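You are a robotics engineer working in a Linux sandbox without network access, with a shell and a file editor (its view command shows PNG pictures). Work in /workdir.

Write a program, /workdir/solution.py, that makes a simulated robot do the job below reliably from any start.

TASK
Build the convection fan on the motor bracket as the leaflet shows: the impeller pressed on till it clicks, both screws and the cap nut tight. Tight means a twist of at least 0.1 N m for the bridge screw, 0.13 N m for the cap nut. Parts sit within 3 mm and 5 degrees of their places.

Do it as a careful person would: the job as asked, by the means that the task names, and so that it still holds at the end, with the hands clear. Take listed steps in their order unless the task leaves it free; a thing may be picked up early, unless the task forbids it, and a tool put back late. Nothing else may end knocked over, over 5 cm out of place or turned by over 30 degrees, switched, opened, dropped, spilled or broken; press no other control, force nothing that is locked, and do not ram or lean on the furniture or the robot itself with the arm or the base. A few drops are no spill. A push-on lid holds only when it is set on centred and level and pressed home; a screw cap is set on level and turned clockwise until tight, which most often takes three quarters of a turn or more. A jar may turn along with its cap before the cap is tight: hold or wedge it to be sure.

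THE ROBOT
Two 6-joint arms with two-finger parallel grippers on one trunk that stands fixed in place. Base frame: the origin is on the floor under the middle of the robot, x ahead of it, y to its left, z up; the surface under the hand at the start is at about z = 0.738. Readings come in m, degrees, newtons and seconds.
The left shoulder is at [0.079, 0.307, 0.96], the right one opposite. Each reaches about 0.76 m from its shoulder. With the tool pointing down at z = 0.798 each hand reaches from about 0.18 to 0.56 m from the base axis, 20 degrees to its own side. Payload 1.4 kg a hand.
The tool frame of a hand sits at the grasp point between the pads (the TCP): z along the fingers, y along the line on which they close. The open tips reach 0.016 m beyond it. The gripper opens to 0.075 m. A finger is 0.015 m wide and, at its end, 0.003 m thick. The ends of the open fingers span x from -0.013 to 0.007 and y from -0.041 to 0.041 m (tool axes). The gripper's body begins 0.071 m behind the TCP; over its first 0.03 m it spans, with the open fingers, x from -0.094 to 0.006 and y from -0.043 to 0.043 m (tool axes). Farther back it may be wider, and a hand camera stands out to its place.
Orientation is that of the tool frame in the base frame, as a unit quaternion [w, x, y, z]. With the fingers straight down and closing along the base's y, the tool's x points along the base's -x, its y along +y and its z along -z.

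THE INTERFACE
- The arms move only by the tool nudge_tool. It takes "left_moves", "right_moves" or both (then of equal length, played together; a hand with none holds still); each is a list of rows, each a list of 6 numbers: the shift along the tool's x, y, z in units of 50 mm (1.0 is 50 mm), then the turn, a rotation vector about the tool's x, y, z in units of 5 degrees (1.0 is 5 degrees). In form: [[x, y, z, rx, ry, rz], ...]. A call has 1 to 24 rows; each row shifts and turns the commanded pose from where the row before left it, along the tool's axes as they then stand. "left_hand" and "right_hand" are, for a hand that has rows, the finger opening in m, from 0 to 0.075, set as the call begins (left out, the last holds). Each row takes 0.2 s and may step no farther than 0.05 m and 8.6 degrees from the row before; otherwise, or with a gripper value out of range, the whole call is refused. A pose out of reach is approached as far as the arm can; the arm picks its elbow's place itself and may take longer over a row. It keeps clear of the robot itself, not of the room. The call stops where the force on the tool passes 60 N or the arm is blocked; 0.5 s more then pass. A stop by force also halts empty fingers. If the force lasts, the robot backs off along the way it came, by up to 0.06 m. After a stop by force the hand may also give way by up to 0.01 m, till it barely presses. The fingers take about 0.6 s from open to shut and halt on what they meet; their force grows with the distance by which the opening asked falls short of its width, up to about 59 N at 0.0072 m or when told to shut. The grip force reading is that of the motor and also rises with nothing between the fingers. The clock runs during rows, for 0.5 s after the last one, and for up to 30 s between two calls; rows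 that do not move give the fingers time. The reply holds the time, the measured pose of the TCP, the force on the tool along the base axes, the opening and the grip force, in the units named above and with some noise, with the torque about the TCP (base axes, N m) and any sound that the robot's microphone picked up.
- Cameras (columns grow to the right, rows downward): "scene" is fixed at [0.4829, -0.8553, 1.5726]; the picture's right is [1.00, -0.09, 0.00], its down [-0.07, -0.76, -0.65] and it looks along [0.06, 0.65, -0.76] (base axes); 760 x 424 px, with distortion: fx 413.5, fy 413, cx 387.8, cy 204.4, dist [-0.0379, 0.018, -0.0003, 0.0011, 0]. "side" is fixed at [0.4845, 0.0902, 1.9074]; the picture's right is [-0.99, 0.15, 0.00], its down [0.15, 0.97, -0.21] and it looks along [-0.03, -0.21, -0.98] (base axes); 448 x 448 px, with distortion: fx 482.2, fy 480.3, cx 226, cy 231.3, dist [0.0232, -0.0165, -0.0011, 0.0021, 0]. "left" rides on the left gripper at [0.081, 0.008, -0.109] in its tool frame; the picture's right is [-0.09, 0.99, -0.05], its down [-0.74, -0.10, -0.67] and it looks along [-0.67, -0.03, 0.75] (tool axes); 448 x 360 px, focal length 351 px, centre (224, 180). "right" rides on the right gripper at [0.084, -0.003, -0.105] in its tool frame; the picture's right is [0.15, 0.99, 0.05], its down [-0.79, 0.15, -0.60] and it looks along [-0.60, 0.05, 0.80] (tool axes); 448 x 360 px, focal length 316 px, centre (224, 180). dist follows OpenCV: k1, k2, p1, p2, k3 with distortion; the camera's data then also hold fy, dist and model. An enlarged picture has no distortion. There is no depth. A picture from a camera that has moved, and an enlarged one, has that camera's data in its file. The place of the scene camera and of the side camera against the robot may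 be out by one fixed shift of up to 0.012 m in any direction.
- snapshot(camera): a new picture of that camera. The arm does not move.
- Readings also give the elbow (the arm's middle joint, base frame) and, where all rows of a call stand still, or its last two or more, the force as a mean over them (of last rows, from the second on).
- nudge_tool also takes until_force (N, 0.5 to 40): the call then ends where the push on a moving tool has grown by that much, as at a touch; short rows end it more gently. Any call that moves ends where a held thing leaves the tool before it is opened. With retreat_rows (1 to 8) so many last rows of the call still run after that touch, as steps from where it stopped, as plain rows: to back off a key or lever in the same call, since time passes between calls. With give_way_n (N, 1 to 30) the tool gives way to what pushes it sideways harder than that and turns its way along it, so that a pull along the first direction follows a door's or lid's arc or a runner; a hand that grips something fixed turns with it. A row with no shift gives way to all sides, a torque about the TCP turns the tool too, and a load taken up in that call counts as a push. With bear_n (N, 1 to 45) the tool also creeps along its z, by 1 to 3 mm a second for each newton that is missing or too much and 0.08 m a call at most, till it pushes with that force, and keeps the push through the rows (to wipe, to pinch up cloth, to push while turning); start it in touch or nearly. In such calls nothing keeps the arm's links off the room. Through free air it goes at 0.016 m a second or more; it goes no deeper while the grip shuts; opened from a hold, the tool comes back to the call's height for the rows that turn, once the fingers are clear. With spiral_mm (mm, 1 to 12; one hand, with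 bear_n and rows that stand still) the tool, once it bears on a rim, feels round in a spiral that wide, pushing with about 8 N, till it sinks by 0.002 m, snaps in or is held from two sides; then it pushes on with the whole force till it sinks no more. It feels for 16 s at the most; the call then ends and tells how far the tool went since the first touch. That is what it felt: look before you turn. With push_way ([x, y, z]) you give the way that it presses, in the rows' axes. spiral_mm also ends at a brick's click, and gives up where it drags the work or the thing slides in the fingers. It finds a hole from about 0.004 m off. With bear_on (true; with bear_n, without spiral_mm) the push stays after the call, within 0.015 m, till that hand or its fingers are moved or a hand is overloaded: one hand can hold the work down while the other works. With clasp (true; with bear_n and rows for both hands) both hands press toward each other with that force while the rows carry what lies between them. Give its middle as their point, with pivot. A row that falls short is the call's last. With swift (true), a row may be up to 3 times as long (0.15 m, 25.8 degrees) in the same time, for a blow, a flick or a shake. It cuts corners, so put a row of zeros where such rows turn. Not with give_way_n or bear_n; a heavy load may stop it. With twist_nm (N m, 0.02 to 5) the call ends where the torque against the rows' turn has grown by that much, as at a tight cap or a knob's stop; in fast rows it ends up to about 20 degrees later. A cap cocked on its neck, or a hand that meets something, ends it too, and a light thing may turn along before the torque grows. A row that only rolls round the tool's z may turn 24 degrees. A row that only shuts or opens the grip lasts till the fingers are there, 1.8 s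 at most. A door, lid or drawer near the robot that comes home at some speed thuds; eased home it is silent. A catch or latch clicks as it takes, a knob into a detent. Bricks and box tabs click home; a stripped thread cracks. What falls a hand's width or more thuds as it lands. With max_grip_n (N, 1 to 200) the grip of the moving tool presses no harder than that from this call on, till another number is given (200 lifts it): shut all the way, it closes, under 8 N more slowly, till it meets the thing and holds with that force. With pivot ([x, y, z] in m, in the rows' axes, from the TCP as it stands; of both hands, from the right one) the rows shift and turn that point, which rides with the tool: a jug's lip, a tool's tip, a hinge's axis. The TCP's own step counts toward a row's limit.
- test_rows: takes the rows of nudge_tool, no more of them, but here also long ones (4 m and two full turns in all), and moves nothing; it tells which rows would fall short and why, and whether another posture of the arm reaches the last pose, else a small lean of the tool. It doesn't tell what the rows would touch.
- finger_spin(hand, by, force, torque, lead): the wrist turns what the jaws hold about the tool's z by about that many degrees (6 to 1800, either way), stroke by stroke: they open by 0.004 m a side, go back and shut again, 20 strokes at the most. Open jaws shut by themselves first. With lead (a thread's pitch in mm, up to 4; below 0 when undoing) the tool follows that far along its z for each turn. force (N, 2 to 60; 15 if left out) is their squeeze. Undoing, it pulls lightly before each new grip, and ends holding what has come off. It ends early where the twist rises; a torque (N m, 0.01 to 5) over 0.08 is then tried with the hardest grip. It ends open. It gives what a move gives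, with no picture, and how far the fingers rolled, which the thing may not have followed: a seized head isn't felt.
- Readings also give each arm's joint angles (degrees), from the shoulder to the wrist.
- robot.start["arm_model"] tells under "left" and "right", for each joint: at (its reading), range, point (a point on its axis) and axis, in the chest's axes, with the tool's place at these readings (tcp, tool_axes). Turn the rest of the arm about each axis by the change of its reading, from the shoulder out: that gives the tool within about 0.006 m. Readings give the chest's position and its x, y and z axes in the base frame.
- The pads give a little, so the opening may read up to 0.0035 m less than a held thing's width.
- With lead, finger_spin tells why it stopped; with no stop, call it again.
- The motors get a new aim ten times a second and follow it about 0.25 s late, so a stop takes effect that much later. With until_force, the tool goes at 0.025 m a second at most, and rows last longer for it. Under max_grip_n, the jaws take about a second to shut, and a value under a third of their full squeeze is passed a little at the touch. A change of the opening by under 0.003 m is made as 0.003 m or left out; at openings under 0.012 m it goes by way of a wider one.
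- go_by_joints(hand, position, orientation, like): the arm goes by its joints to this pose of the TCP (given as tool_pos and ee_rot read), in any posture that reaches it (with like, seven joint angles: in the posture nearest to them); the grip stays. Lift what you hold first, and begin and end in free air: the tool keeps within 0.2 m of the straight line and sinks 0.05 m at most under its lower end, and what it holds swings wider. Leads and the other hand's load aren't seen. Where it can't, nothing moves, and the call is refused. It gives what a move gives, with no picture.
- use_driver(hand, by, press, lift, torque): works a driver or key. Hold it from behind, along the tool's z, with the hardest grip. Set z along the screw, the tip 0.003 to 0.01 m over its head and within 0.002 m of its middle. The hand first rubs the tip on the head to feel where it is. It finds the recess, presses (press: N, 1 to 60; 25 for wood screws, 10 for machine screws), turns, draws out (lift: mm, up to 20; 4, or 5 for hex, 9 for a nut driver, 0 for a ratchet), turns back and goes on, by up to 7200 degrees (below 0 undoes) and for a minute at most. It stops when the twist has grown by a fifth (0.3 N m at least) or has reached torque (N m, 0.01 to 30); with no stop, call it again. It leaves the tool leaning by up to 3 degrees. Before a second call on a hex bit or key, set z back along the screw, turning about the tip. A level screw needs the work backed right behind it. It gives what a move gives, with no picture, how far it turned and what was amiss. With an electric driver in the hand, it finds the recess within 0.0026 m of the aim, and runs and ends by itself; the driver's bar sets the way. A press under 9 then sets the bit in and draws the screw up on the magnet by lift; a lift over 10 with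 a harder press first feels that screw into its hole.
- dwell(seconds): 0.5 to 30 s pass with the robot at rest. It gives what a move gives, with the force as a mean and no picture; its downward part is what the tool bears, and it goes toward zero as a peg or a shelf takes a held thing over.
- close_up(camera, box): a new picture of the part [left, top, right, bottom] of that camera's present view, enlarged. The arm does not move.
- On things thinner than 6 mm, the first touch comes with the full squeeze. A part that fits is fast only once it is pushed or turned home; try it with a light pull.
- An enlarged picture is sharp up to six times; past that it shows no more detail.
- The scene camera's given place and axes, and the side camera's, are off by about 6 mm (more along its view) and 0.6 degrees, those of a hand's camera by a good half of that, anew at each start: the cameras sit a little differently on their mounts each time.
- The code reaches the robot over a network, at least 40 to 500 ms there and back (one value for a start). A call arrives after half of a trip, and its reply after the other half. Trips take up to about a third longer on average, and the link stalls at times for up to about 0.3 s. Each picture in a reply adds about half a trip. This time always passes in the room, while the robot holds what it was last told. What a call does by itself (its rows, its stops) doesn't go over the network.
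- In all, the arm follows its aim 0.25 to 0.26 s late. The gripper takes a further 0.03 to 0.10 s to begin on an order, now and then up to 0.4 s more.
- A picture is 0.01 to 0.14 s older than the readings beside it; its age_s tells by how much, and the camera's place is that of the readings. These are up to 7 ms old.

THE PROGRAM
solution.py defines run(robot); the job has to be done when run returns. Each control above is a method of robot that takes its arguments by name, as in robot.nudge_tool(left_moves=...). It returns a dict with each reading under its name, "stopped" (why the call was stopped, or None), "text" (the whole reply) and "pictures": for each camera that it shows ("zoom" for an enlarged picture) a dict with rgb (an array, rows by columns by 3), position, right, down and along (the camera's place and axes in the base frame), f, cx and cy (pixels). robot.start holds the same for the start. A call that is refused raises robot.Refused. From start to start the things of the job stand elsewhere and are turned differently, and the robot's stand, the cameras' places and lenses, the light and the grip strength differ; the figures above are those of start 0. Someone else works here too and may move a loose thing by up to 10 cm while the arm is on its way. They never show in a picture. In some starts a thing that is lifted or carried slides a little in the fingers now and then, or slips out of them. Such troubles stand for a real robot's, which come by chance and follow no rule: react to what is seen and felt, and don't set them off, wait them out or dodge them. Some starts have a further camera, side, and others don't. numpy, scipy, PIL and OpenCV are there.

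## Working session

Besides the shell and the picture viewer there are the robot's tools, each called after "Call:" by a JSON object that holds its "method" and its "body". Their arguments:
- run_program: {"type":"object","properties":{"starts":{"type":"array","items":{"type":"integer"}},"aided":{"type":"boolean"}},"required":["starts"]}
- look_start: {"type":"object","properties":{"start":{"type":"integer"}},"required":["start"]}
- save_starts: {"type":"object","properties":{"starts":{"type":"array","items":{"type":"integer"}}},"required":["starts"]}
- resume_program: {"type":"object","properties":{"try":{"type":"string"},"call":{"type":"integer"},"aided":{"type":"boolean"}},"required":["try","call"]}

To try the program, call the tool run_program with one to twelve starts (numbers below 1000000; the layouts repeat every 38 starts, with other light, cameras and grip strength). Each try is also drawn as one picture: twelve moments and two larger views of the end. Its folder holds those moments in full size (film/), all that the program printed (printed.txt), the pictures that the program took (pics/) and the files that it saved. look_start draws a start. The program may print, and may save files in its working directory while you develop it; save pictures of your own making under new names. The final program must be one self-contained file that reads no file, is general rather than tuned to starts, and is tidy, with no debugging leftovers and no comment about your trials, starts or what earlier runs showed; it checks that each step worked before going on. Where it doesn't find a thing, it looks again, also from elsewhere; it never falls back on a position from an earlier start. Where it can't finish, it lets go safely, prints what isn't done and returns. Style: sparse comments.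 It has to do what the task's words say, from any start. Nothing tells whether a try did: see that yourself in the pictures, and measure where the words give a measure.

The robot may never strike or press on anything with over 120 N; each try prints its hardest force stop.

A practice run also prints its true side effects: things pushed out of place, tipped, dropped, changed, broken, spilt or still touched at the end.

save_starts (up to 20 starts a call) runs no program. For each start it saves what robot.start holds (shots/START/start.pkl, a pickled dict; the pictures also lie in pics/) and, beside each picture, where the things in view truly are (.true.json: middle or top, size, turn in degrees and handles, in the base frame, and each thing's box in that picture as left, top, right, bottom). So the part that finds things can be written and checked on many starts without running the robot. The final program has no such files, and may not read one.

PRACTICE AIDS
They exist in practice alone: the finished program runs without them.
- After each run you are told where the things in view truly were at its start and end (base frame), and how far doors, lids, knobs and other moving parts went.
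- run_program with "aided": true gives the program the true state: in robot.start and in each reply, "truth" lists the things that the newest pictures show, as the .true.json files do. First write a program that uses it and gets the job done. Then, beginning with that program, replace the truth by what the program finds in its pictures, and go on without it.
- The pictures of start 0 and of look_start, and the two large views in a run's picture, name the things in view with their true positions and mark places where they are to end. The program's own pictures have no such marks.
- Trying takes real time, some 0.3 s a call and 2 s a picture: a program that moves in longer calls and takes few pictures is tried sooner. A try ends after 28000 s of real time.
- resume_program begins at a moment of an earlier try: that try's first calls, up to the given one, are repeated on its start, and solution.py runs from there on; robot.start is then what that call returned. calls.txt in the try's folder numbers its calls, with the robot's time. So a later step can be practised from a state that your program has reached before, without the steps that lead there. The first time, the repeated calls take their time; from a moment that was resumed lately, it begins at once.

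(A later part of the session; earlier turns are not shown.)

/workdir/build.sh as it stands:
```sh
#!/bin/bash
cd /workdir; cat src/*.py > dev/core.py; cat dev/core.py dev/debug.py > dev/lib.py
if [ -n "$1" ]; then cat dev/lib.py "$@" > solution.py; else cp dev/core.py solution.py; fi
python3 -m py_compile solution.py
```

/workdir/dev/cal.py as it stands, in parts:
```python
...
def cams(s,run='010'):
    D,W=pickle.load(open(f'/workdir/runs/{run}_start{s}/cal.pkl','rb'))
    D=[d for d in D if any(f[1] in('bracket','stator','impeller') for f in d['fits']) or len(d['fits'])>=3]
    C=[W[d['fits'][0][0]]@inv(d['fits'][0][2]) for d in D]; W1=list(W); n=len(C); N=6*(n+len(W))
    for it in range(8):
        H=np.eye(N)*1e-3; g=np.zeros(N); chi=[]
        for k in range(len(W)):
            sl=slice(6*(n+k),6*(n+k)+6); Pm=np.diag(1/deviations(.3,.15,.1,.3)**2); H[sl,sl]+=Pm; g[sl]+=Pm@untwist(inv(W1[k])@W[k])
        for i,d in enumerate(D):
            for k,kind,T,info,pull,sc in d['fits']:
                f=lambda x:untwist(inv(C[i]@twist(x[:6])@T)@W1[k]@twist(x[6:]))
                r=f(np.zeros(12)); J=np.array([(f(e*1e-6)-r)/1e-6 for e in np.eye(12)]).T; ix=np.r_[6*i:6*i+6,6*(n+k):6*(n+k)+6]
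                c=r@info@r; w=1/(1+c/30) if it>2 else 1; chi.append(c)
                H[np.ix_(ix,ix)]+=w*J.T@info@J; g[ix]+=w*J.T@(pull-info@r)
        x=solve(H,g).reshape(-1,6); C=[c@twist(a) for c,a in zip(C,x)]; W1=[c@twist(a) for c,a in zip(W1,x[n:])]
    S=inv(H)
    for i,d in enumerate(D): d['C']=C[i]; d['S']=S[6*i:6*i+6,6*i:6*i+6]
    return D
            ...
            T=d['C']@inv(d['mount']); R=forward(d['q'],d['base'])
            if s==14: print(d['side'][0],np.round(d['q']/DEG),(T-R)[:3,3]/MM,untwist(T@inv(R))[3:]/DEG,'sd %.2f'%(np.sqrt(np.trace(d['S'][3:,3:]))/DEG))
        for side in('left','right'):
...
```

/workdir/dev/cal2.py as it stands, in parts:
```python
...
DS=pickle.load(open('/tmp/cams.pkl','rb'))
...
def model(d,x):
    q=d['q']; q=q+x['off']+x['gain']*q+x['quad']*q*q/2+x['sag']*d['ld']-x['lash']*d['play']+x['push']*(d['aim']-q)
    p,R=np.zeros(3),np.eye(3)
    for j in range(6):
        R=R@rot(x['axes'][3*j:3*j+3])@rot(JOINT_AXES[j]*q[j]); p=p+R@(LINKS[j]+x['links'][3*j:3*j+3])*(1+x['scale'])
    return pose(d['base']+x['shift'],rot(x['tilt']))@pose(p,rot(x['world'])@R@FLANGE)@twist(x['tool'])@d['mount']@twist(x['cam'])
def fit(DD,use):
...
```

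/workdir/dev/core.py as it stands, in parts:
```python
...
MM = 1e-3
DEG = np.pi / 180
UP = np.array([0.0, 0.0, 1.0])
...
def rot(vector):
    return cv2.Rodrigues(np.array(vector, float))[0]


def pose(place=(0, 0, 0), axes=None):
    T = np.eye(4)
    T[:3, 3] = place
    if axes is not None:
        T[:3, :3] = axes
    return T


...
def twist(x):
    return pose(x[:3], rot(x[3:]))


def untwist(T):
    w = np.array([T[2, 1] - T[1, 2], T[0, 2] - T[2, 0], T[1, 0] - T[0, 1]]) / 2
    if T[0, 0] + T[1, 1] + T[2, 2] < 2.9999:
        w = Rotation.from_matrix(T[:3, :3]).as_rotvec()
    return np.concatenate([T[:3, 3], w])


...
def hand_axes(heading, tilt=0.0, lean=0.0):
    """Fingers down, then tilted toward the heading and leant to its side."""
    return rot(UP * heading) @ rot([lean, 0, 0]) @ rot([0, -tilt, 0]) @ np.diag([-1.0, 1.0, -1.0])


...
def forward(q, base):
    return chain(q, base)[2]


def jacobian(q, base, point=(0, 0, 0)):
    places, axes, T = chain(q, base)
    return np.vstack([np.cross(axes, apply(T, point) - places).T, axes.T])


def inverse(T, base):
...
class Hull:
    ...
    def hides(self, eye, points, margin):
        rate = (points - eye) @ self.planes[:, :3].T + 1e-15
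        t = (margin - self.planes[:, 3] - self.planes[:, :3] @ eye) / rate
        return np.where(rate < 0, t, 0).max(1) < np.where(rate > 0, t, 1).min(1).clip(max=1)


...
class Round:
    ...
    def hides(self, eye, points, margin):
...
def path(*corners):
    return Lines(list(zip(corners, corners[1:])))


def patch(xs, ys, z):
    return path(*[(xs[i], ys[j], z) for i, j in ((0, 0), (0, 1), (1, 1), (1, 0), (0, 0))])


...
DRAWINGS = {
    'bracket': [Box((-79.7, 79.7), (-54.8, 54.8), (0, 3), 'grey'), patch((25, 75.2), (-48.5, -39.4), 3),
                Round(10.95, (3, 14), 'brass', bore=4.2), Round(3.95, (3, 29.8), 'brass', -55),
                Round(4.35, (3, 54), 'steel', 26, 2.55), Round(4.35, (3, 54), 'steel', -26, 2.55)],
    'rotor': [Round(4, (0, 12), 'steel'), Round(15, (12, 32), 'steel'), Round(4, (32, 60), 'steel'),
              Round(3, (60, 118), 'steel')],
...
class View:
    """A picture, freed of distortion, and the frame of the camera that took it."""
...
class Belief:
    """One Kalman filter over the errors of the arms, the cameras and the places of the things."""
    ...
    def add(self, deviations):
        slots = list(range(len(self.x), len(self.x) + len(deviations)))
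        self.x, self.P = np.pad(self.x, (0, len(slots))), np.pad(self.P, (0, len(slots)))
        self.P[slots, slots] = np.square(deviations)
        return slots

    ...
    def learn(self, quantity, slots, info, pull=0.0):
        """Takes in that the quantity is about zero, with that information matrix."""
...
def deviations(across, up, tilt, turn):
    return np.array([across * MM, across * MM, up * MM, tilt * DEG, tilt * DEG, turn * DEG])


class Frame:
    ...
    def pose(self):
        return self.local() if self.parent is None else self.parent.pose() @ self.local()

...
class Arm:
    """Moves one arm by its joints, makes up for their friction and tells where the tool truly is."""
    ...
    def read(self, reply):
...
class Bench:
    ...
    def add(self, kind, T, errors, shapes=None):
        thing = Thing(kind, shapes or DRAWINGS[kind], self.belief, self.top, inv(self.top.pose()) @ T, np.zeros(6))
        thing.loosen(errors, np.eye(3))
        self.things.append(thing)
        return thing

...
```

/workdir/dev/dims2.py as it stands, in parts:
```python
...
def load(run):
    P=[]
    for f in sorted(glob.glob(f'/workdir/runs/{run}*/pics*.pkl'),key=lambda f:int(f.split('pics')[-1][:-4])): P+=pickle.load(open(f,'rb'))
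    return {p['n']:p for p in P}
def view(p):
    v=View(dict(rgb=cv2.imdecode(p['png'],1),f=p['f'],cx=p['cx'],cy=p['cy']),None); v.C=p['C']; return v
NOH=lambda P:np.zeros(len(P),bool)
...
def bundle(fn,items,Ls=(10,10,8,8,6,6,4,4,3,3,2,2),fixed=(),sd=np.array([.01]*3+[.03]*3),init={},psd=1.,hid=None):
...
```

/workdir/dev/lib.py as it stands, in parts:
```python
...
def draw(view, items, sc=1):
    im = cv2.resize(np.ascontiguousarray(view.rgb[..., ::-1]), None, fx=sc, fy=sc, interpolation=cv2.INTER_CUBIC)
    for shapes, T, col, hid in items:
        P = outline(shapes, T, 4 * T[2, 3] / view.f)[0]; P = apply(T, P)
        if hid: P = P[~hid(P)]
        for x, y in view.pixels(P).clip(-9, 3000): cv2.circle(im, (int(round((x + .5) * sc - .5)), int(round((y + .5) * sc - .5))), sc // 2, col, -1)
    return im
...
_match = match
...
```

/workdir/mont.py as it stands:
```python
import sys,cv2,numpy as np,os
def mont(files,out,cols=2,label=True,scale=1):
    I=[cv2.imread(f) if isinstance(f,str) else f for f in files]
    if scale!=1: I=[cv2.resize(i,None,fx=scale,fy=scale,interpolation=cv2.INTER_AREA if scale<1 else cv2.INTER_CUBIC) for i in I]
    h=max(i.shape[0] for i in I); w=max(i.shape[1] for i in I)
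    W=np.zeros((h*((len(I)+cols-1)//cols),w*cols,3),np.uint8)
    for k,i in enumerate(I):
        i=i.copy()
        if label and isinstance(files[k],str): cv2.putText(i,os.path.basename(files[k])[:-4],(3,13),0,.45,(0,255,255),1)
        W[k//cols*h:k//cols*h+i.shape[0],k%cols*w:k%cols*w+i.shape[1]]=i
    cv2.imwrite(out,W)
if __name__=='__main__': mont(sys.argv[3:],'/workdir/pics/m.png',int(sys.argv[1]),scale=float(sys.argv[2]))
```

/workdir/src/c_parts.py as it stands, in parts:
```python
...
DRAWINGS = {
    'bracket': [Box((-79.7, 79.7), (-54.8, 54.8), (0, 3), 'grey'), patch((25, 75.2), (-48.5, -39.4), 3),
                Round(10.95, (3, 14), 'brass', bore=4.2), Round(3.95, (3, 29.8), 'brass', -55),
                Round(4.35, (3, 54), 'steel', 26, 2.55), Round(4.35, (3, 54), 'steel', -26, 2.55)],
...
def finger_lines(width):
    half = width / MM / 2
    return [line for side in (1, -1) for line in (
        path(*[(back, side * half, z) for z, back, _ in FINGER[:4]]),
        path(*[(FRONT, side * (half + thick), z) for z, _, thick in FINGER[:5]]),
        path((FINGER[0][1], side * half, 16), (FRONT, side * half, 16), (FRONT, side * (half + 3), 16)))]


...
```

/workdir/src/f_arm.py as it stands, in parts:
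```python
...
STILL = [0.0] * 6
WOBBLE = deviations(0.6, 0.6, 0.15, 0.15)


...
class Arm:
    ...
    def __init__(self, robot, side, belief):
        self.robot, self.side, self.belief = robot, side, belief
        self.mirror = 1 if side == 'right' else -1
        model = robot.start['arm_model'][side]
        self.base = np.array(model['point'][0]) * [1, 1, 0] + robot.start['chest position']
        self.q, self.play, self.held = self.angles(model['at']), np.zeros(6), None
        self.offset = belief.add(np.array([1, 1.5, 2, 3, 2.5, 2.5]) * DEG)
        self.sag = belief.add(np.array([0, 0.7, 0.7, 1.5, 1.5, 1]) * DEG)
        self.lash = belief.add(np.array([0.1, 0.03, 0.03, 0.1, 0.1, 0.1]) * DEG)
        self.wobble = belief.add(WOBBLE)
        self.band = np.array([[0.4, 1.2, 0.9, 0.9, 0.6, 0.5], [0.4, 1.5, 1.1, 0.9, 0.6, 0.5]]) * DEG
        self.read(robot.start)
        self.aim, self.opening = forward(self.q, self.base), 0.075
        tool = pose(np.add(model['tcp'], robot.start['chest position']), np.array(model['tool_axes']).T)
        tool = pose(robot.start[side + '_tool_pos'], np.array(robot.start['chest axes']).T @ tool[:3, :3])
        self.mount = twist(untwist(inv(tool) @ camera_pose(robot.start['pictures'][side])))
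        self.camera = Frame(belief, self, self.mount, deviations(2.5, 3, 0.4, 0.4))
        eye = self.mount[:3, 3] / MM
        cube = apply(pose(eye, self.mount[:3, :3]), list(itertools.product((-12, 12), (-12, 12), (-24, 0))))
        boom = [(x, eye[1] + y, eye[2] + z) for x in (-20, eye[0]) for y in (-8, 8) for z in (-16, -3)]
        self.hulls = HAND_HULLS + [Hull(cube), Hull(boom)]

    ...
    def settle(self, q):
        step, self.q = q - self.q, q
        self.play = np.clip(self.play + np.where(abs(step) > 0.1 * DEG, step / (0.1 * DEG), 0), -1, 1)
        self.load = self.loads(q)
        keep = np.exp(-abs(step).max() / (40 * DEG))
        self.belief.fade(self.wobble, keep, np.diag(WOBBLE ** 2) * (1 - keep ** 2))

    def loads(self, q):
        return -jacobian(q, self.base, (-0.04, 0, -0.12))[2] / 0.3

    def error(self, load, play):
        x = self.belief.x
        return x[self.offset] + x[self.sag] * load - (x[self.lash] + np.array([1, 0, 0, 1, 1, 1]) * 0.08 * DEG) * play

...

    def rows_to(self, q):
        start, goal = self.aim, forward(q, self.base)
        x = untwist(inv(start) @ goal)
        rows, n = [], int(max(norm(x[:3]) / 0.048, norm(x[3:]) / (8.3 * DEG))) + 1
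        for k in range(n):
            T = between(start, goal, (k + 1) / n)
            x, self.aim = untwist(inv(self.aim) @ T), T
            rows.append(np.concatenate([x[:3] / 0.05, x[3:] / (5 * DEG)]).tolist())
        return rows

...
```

View /workdir/pics/m.png

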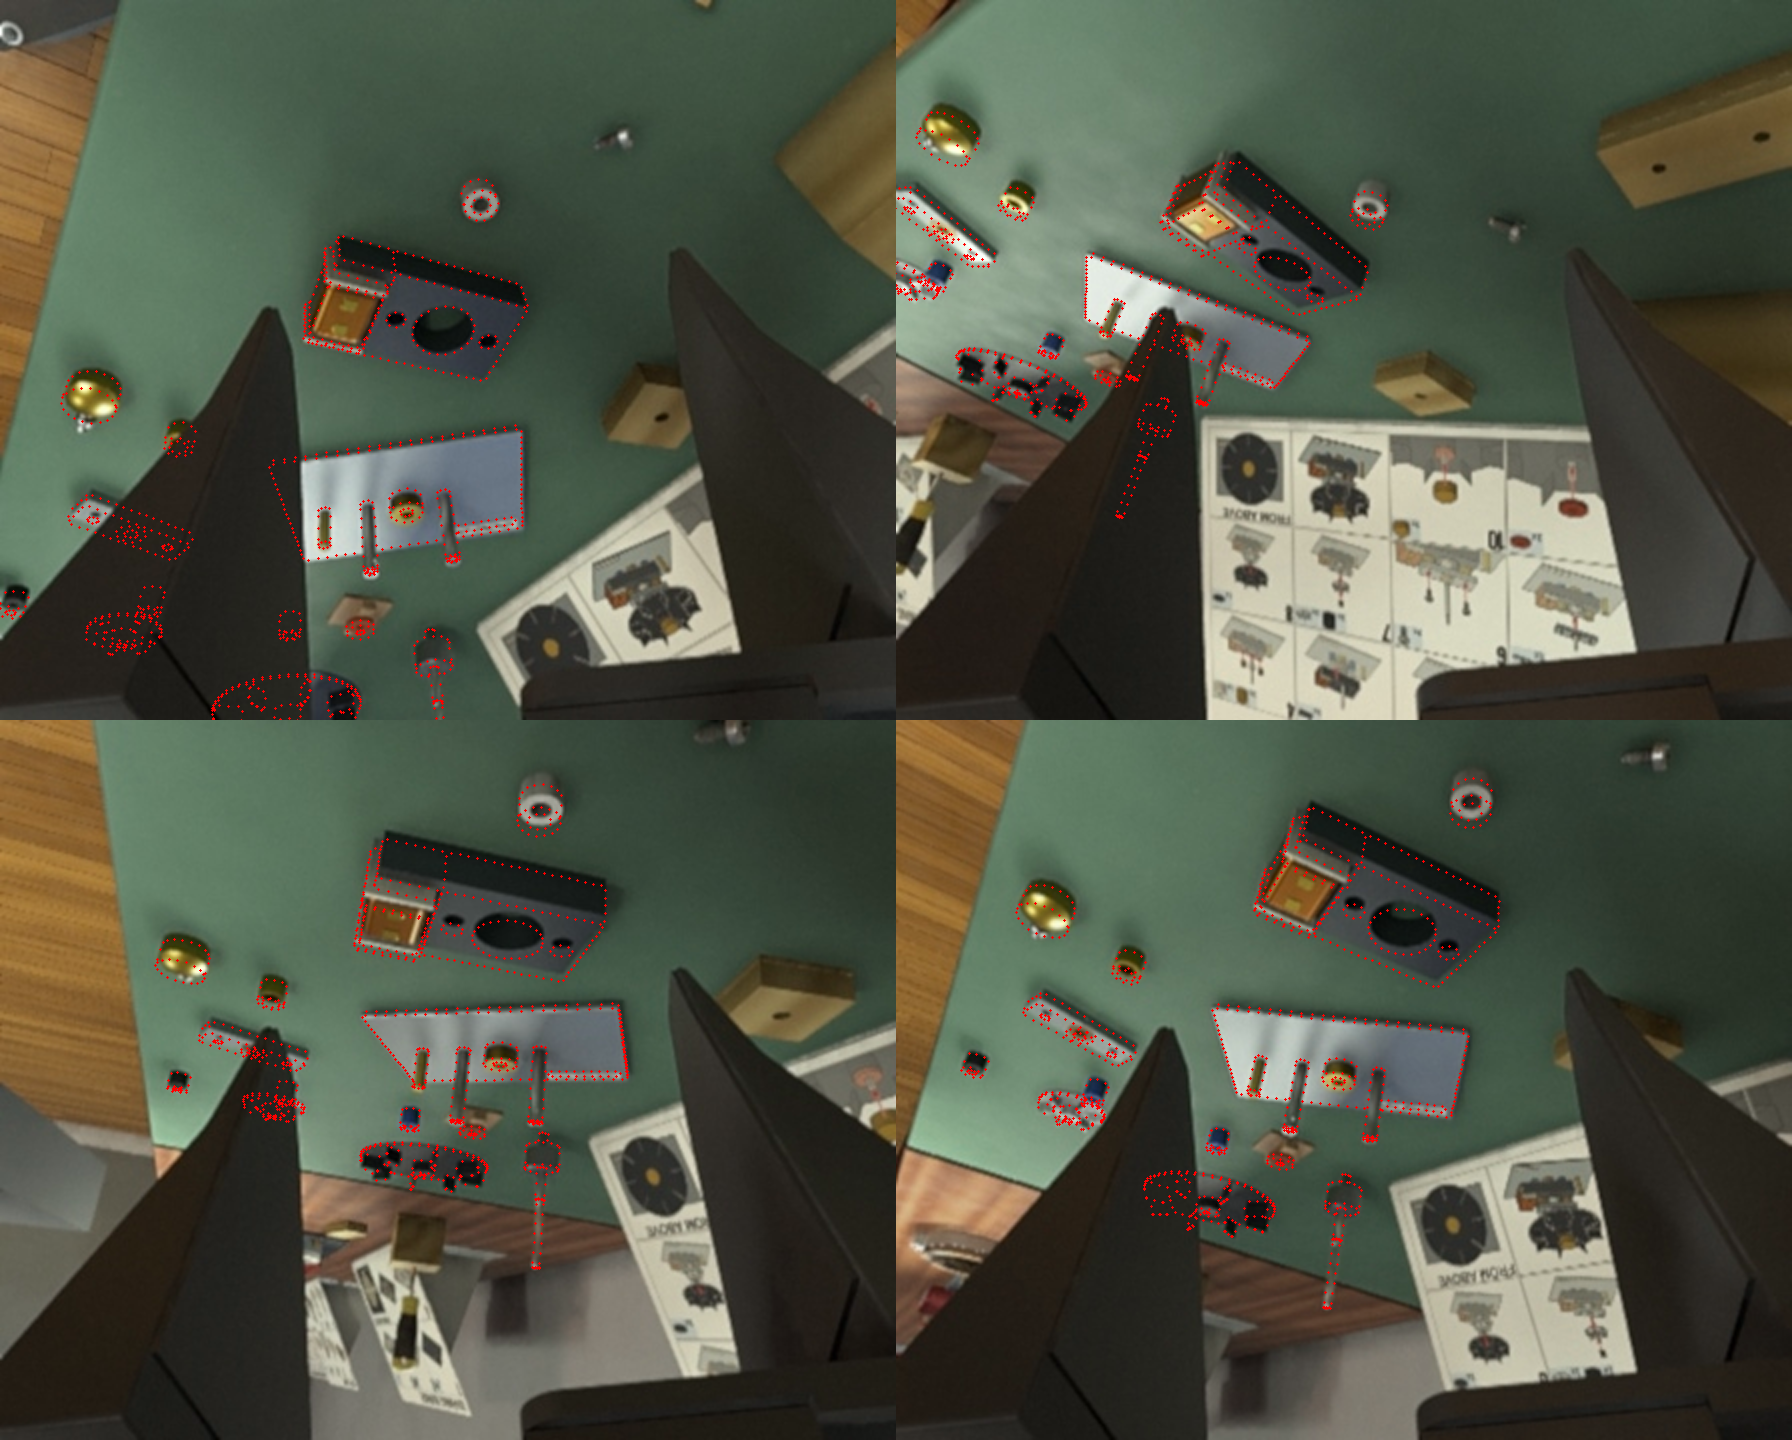

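```bash
cd /workdir && python3 - <<'EOF'
s=open('dev/cal.py').read()
s=s.replace("    D=[d for d in D if any","    kb=[f[0] for d in D for f in d['fits'] if f[1]=='bracket'][0]; W[kb]=W[kb]@pose(UP*.004)\n    D=[d for d in D if any").replace("if s==14: print","if 0: print")
s=s.replace("    C=[W[d['fits']","""    PP=list(load(f'{run}_start{s}').values()); 
    for d in D:
        p=[p for p in PP if p['cam']==d['side'] and np.allclose(p['arms'][d['side']=='right'][0],d['q'])][0]; v=view(p); new=[]
        for k,kind,T,info,pull,sc in d['fits']:
            if T[2,3]>.45: continue
            A=Arm.__new__(Arm); A.pose=lambda:inv(d['mount']); A.width=.075
            f=lib._match(v,DRAWINGS[kind],T,np.diag(deviations(4,4,1.5,1.5)**2),lambda P:A.hides(np.zeros(3),P,.002))
            if f: new.append((k,kind,f.T,f.info,f.pull,f.score))
        d['fits']=new
    D=[d for d in D if any(f[1] in('bracket','stator','impeller') for f in d['fits']) or len(d['fits'])>=3]
    C=[W[d['fits']""")
open('dev/cal.py','w').write(s)
EOF
python3 dev/cal.py; python3 dev/cal2.py "[[],['tilt'],['shift'],['gain'],['shift','tilt','gain'],['shift','tilt','links'],['shift','tilt','axes'],['shift','tilt','push'],['shift','tilt','tool'],['shift','tilt']]"; python3 /tmp/c3.py
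```

```text
start 14
left 25 [-4.88  3.57  1.6  -1.79  1.62  4.14] [3.11 5.37 3.42 1.1  1.32 0.51]
right 26 [  2.25 -11.6   -6.76  -4.72   1.83   1.88] [3.93 6.8  4.6  1.37 1.51 0.45]
start 3
left 18 [ 1.04  1.79 -0.29  2.13 -1.06 -0.56] [2.28 1.29 2.3  0.26 0.5  0.21]
right 30 [-0.96 -3.54  3.44  1.07  0.59 -1.32] [2.02 2.36 1.79 0.55 0.6  0.3 ]
start 8
left 22 [ 2.6   1.82 -0.86  0.77  1.32 -3.57] [3.31 3.17 2.41 1.86 0.76 0.27]
right 14 [ 3.58 -3.38 -3.73 -2.6  -0.71  0.22] [2.22 2.46 2.92 0.38 0.78 0.26]
[] 432/19.4 1126/45.5 287/16.4 601/23.7 839/68.6 247/15.1
['tilt'] 341/14.6 983/42.5 183/8.8 464/17.1 419/18.3 161/10.8
['shift'] 405/16.4 531/21.6 253/14.2 446/18.0 381/20.5 180/12.8
['gain'] 382/17.1 1000/50.8 271/16.9 586/24.5 558/35.6 199/12.3
['shift', 'tilt', 'gain'] 253/7.4 358/12.5 144/5.9 364/12.4 202/8.8 116/8.7
['shift', 'tilt', 'links'] 244/9.5 365/12.8 144/6.9 358/12.9 210/8.2 105/7.3
['shift', 'tilt', 'axes'] 254/9.7 368/13.2 145/6.7 355/12.6 199/8.9 105/7.7
['shift', 'tilt', 'push'] 240/9.0 367/12.4 117/5.2 339/11.4 199/7.8 116/8.5
['shift', 'tilt', 'tool'] 258/9.2 379/14.0 151/7.7 362/12.9 209/8.2 116/8.9
['shift', 'tilt'] 264/9.3 382/14.0 152/7.7 366/12.7 215/8.6 120/9.1
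off [ 0.78  0.48 -0.07 -0.21  2.62 -3.65] sag [0.   0.17 0.44 1.01 1.09 0.02] lash [0.16 0.05 0.   0.02 0.1  0.07] shift [0.08 3.15 0.31] tilt [ 0.38 -0.74  0.35]
off [ 0.68 -0.26  0.1   5.41  2.15 -1.48] sag [ 0.    0.51 -0.97  1.8   1.39 -0.01] lash [0.18 0.14 0.03 0.07 0.18 0.08] shift [ 18.6    1.07 -12.17] tilt [-0.31 -0.93  0.3 ]
off [-0.01 -0.41  0.28  0.   -0.79  0.96] sag [0.   0.51 0.   1.4  2.26 0.07] lash [0.11 0.07 0.02 0.04 0.11 0.07] shift [-1.03 -3.26  2.32] tilt [ 0.56 -0.64 -0.01]
off [-0.28 -0.8   0.63 -0.27 -1.45  1.03] sag [0.   0.66 0.06 1.28 1.59 0.06] lash [0.14 0.03 0.01 0.07 0.08 0.08] shift [ 1.25 -2.7  -0.55] tilt [-0.25 -0.4  -0.12]
off [-0.06  0.76  0.54  1.63  0.2   3.52] sag [ 0.    0.42 -0.36  1.26  2.34  0.04] lash [ 0.16  0.07 -0.02  0.04  0.13  0.04] shift [ 7.38 -0.66 -3.21] tilt [-0.17 -1.63 -0.03]
off [ 0.25 -0.23  0.71 -0.14  1.93 -0.68] sag [ 0.    0.32  0.46  0.94 -0.76  0.02] lash [ 0.1   0.09  0.06 -0.02  0.06  0.04] shift [ 3.94  3.78 -4.1 ] tilt [-0.05 -0.91  0.11]
[0.65 0.61 1.56 0.21 0.23 0.12 1.02 2.11 0.78 0.33 0.18 0.09] [0.09 0.45 0.98 0.98 0.13 0.17] [0.7  0.73 0.36 0.12 0.11 0.06]
[0.86 0.98 1.97 0.52 0.28 0.15 2.19 2.9  1.13 0.35 0.27 0.21] [0.36 0.44 0.77 0.78 0.52 0.39] [1.11 1.24 0.5  0.2  0.18 0.12]
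[1.35 0.94 0.92 0.18 0.25 0.12 1.22 1.25 0.56 0.16 0.1  0.13] [0.17 0.36 0.74 0.48 0.21 0.17] [0.88 0.93 0.48 0.14 0.15 0.08]
[0.73 1.21 1.44 0.35 0.3  0.13 1.35 2.53 1.16 0.41 0.22 0.15] [0.35 0.52 1.05 1.   0.34 0.41] [0.95 1.01 0.48 0.17 0.16 0.13]
[0.53 0.85 0.91 0.26 0.14 0.18 1.15 1.59 0.82 0.19 0.18 0.17] [0.27 0.42 0.47 0.5  0.25 0.28] [0.97 1.17 0.49 0.18 0.15 0.1 ]
[0.49 0.72 1.47 0.16 0.21 0.12 1.51 2.04 1.11 0.29 0.22 0.07] [0.18 0.31 0.78 0.74 0.33 0.14] [1.03 1.19 0.51 0.18 0.17 0.1 ]
```

```bash
cd /workdir && cat > /tmp/c5.py <<'EOF'
import sys; sys.path.insert(0,'/workdir/dev')
from cal2 import *
SETS=[[d for d in DS[s] if d['side']==side] for s in DS for side in('left','right')]; X=[]
for i,DD in enumerate(SETS):
    for d in DD: d['ld']=-jacobian(d['q'],d['base'],(-.04,0,-.12))[2]/.3
    X.append(fit(DD,['off','sag','cam','lash','shift','tilt'])[0]); print(X[-1]['cam']/np.array([MM]*3+[DEG]*3))
res=[]
for h in (-40,-20,0,20,40):
  for r in(.25,.35,.45):
    for t in(0,20):
      for z in(.8,.95):
        E=[]
        for x,DD in zip(X,SETS):
            d=dict(DD[0]); m=1 if d['side']=='right' else -1; T=pose(d['base']*[1,1,0]+rot(UP*h*m*DEG)@[r,0,z],hand_axes(h*m*DEG,t*DEG)); d['q']=d['aim']=inverse(T,d['base']); d['ld']=-jacobian(d['q'],d['base'],(-.04,0,-.12))[2]/.3; d['play']=0
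            E.append((model(d,x)@inv(d['mount']@twist(x['cam']))-T)[:3,3]/MM)
        res.append((np.sqrt(np.mean(np.square(E))),h,r,t,z,np.array(E)))
res.sort(key=lambda r:r[0]); print([r[:5] for r in res[:5]]); print(res[0][5])
EOF
python3 /tmp/c5.py
```

```text
[-3.54  2.09 -4.94  0.05 -0.13  0.08]
[-0.14 -1.12 -4.48 -0.15 -0.3  -0.27]
[ 1.15 -0.41 -1.55  0.31  0.12  0.03]
[-1.95  2.31 -4.58  0.19  0.08  0.18]
[ 0.71  4.64  2.31  0.4  -0.26 -0.16]
[-2.68  2.07 -2.33  0.43 -0.19  0.07]
[(np.float64(1.4190981724235385), 0, 0.35, 0, 0.95), (np.float64(1.4647995848563895), 0, 0.35, 0, 0.8), (np.float64(1.5161716989067628), 0, 0.45, 0, 0.8), (np.float64(1.7299470422314134), 0, 0.25, 0, 0.8), (np.float64(1.7495817533141655), 0, 0.25, 0, 0.95)]
[[-0.04 -0.28 -0.08]
 [-0.72 -0.63 -1.17]
 [-2.1  -0.25  3.96]
 [-0.38 -0.18 -0.85]
 [-0.27  0.89 -0.19]
 [ 0.07 -0.18 -3.45]]
```

```bash
cd /workdir && python3 - <<'EOF'
s=open('src/f_arm.py').read()
s=s.replace("""        self.offset = belief.add(np.array([1, 1.5, 2, 3, 2.5, 2.5]) * DEG)
        self.sag = belief.add(np.array([0, 0.7, 0.7, 1.5, 1.5, 1]) * DEG)
        self.lash = belief.add(np.array([0.1, 0.03, 0.03, 0.1, 0.1, 0.1]) * DEG)
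        self.wobble = belief.add(WOBBLE)
""","""        self.offset = belief.add(np.array([0.5, 0.7, 0.6, 3, 2.5, 2.5]) * DEG)
        self.sag = belief.add(np.array([0, 0.3, 0.4, 0.5, 0.8, 0.1]) * DEG)
        self.stand = belief.add(deviations(14, 12, 0.8, 0.1))
        self.wobble = belief.add(WOBBLE)
        trimmed = pose(self.base + [0.35, 0, -0.08], hand_axes(0))
        self.settle(inverse(trimmed, self.base))
        belief.learn(lambda: (self.pose() - trimmed)[:3, 3], self.slots(), np.eye(3) / (2.5 * MM) ** 2)
""")
a=s.index("    def error(self"); b=s.index("    def rows_to")
s=s[:a]+'''    def error(self, load):
        return self.belief.x[self.offset] + (self.belief.x[self.sag] + SAG) * load

    def root(self):
        x = self.belief.x[self.stand]
        return pose(self.base + x[:3], rot(x[3:]))

    def pose(self):
        q = self.q + self.error(self.load) - LASH * self.play
        return self.root() @ forward(q, np.zeros(3)) @ twist(self.belief.x[self.wobble])

    def slots(self):
        return self.offset + self.sag + self.stand + self.wobble

    def joints(self, T):
        """The joint readings at which the tool is truly at T."""
        q = inverse(inv(self.root()) @ T @ twist(-self.belief.x[self.wobble]), np.zeros(3))
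        return q - self.error(self.loads(q - self.belief.x[self.offset]))

'''+s[b:]
s=s.replace("WOBBLE = deviations(0.6, 0.6, 0.15, 0.15)\n","WOBBLE = deviations(0.7, 0.7, 0.15, 0.15)\nSAG = np.array([0, 0.4, 0.1, 1.3, 1.4, 0]) * DEG\nLASH = np.array([0.13, 0.06, 0.02, 0.04, 0.1, 0.06]) * DEG\n")
open('src/f_arm.py','w').write(s)
s=open('src/c_parts.py').read()
s=s.replace("(0, 3), 'grey'), patch((25, 75.2), (-48.5, -39.4), 3)","(4, 7), 'grey'), patch((25, 75.2), (-48.5, -39.4), 7)").replace("(3, 14)","(7, 18)").replace("(3, 29.8)","(7, 33.8)").replace("(3, 54)","(7, 58)")
open('src/c_parts.py','w').write(s)
EOF
./build.sh dev/e5.py; cat > /tmp/f1.py <<'EOF'
import sys; sys.path.insert(0,'/workdir/dev')
from dims2 import *
PP=load('009'); ims=[]
CE={'left':[-3.54,2.09,-4.94,.05,-.13,.08],'right':[-.14,-1.12,-4.48,-.15,-.3,-.27]}
for n,p in PP.items():
    if p.get('tag')=='finger':
        a=p['arms'][p['cam']=='right']; v=view(p); v.rgb=(255*(v.rgb/255.)**.5).astype(np.uint8); T=inv(a[3]@twist(np.array(CE[p['cam']])*([MM]*3+[DEG]*3))); print(n,a[1],p['f'])
        ims.append(draw(v,[(finger_lines(a[1]),T,(0,0,255),None)]))
mont([ims[i] for i in(0,2,4,3,5,7,10,12,14,13,15,17)],'/workdir/pics/m.png',3,scale=1.3)
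EOF
python3 /tmp/f1.py
```

```text
56 0.075 306.6
57 0.075 685.6
59 0.0499 306.6
60 0.0499 1031.7
62 0.0299 306.6
63 0.0299 1431.0
65 0.0161 306.6
66 0.0161 1431.0
68 0.008 306.6
69 0.008 1431.0
125 0.075 316.1
126 0.075 653.9
128 0.0499 316.1
129 0.0499 980.9
131 0.0299 316.1
132 0.0299 1361.5
134 0.0161 316.1
135 0.0161 1361.5
137 0.008 316.1
138 0.008 1361.5
```

View /workdir/pics/m.png

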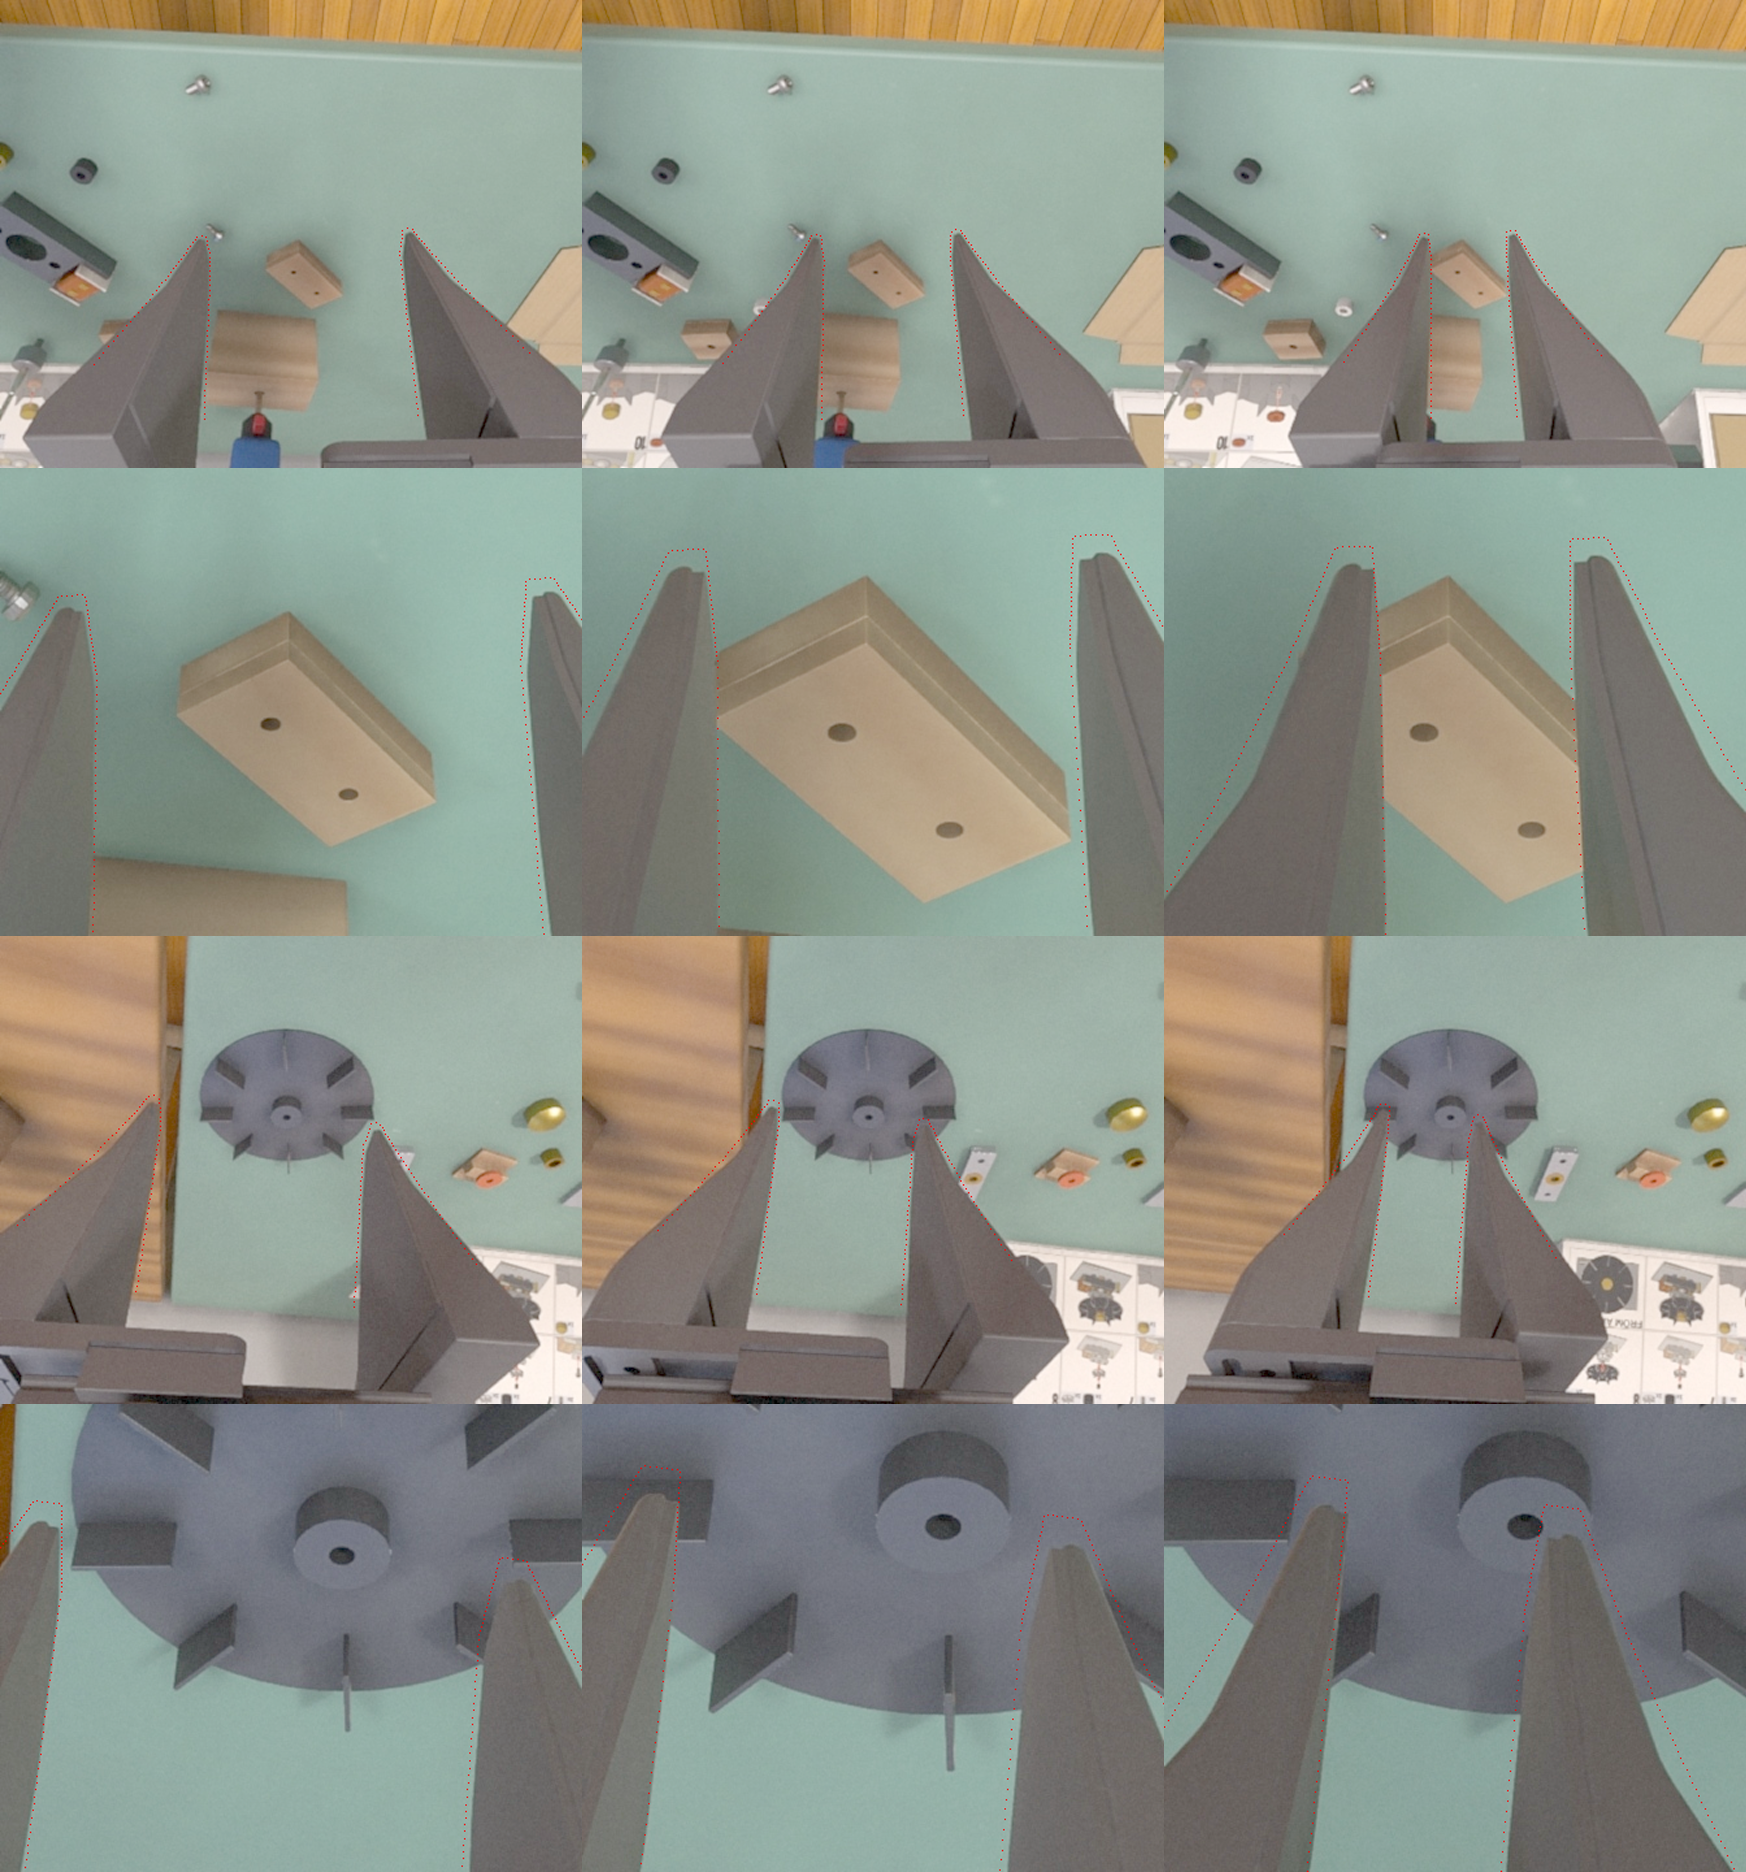

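```bash
cd /workdir && cat > /tmp/f2.py <<'EOF'
import sys; sys.path.insert(0,'/workdir/dev')
from dims2 import *
PP=load('009')
def finger(xf=4.5,zt=15,xb=-4.5,zb=15,xb1=-17,xb2=-42,t0=2.7,zk=-8,tk=5.5,t30=13.5,t45=18,gap=0,x0=5):
    def M(v):
        h=v.w/MM/2+gap
        return [l for s in(1,-1) for l in (path((xb2,s*h,-30),(xb1,s*h,0),(xb,s*h,zb),(xf,s*h,zt),(xf,s*(h+t0),zt),(x0,s*(h+tk),zk),(x0,s*(h+t30),-30),(x0,s*(h+t45),-45)),)]
    return M
items=[]
for side in('left','right'):
    vs=[]
    for n,p in PP.items():
        if p.get('tag')=='finger' and p['cam']==side: a=p['arms'][side=='right']; v=view(p); v.w=a[1]; vs.append(v)
    items.append((vs,inv(a[3])))
for s in range(20):
    st=pickle.load(open(f'/workdir/shots/{s}/start.pkl','rb'))
    class Rb: start=st
    for side in('left','right'):
        A=Arm(Rb,side,Belief()); v=View(st['pictures'][side],None); v.w=st[side+'_grip_width']; items.append(([v],inv(A.mount)))
import dims2
T0=[g[1] for g in items]; it2=[]
for vs,T in items:
    f=lib._match(vs[0],finger()(vs[0]),T,np.diag(deviations(2.5,2.5,.3,.3)**2),NOH); it2.append((vs,f.T))
par={}
for k in range(2):
    par,Ts,ims=bundle(finger,it2,Ls=(12,8,6,4,3,3) if k==0 else (4,3,3,3),sd=deviations(2.5,2.5,.3,.3),init=par,fixed=['x0'])
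    E=np.array([untwist(inv(a)@b) for a,b in zip(T0,Ts)]); print((E/([MM]*3+[DEG]*3)).mean(0),(E/([MM]*3+[DEG]*3)).std(0))
    m=E.mean(0)/MM
    for key in('xf','xb','xb1','xb2'): par[key]+=m[0]
    for key in('zt','zb','zk'): par[key]+=m[2]
    par['xb1']-=m[2]*.8; par['xb2']-=m[2]*.8
    it2=[(g[0],T@pose(-E.mean(0)[:3]*[1,0,1])) for g,T in zip(items,Ts)]
for i in(0,1): print(untwist(T0[i]@inv(Ts[i]))/([MM]*3+[DEG]*3))
for s in(14,3,8):
  for i in(0,1): print(s,untwist(T0[2+2*s+i]@inv(Ts[2+2*s+i]))/([MM]*3+[DEG]*3))
mont([ims[i] for i in(0,3,7,10,13,17)],'/workdir/pics/m.png',3,scale=1.3)
EOF
python3 /tmp/f2.py
```

```text
finger xf=5.03(0.05), zt=13.83(0.22), xb=-5.89(0.08), zb=13.98(0.22), xb1=-18.62(0.17), xb2=-38.17(0.14), t0=2.73(0.01), zk=-13.56(0.22), tk=7.55(0.02), t30=14.28(0.10), t45=20.42(0.10), gap=0.03(0.00) score 0.89
[ 0.99  0.96  2.74 -0.01 -0.48 -0.01] [2.83 1.92 3.43 0.19 0.26 0.3 ]
finger xf=5.06(0.05), zt=15.12(0.22), xb=-5.97(0.08), zb=15.26(0.22), xb1=-19.54(0.17), xb2=-38.87(0.15), t0=2.72(0.01), zk=-12.26(0.23), tk=7.56(0.02), t30=14.83(0.10), t45=20.99(0.10), gap=0.02(0.00) score 0.88
[ 0.99  0.96  1.44 -0.   -0.49 -0.  ] [2.84 1.93 3.43 0.23 0.28 0.41]
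[-3.6   3.14 -2.73  0.52 -0.16 -0.07]
[-1.22 -1.26 -2.14  0.35 -0.04 -0.32]
14 [-3.65  3.43 -2.56  0.77 -0.14 -0.11]
14 [-2.05 -1.35 -2.07  0.39  0.28 -0.37]
3 [ 2.18  1.64 -0.6   0.87 -0.08  0.1 ]
3 [-3.97  3.   -2.23  0.7   0.73 -0.22]
8 [ 1.05  5.46  3.74  0.76 -0.37  0.06]
8 [-4.16  2.45  1.05  0.92  0.43 -0.18]
```

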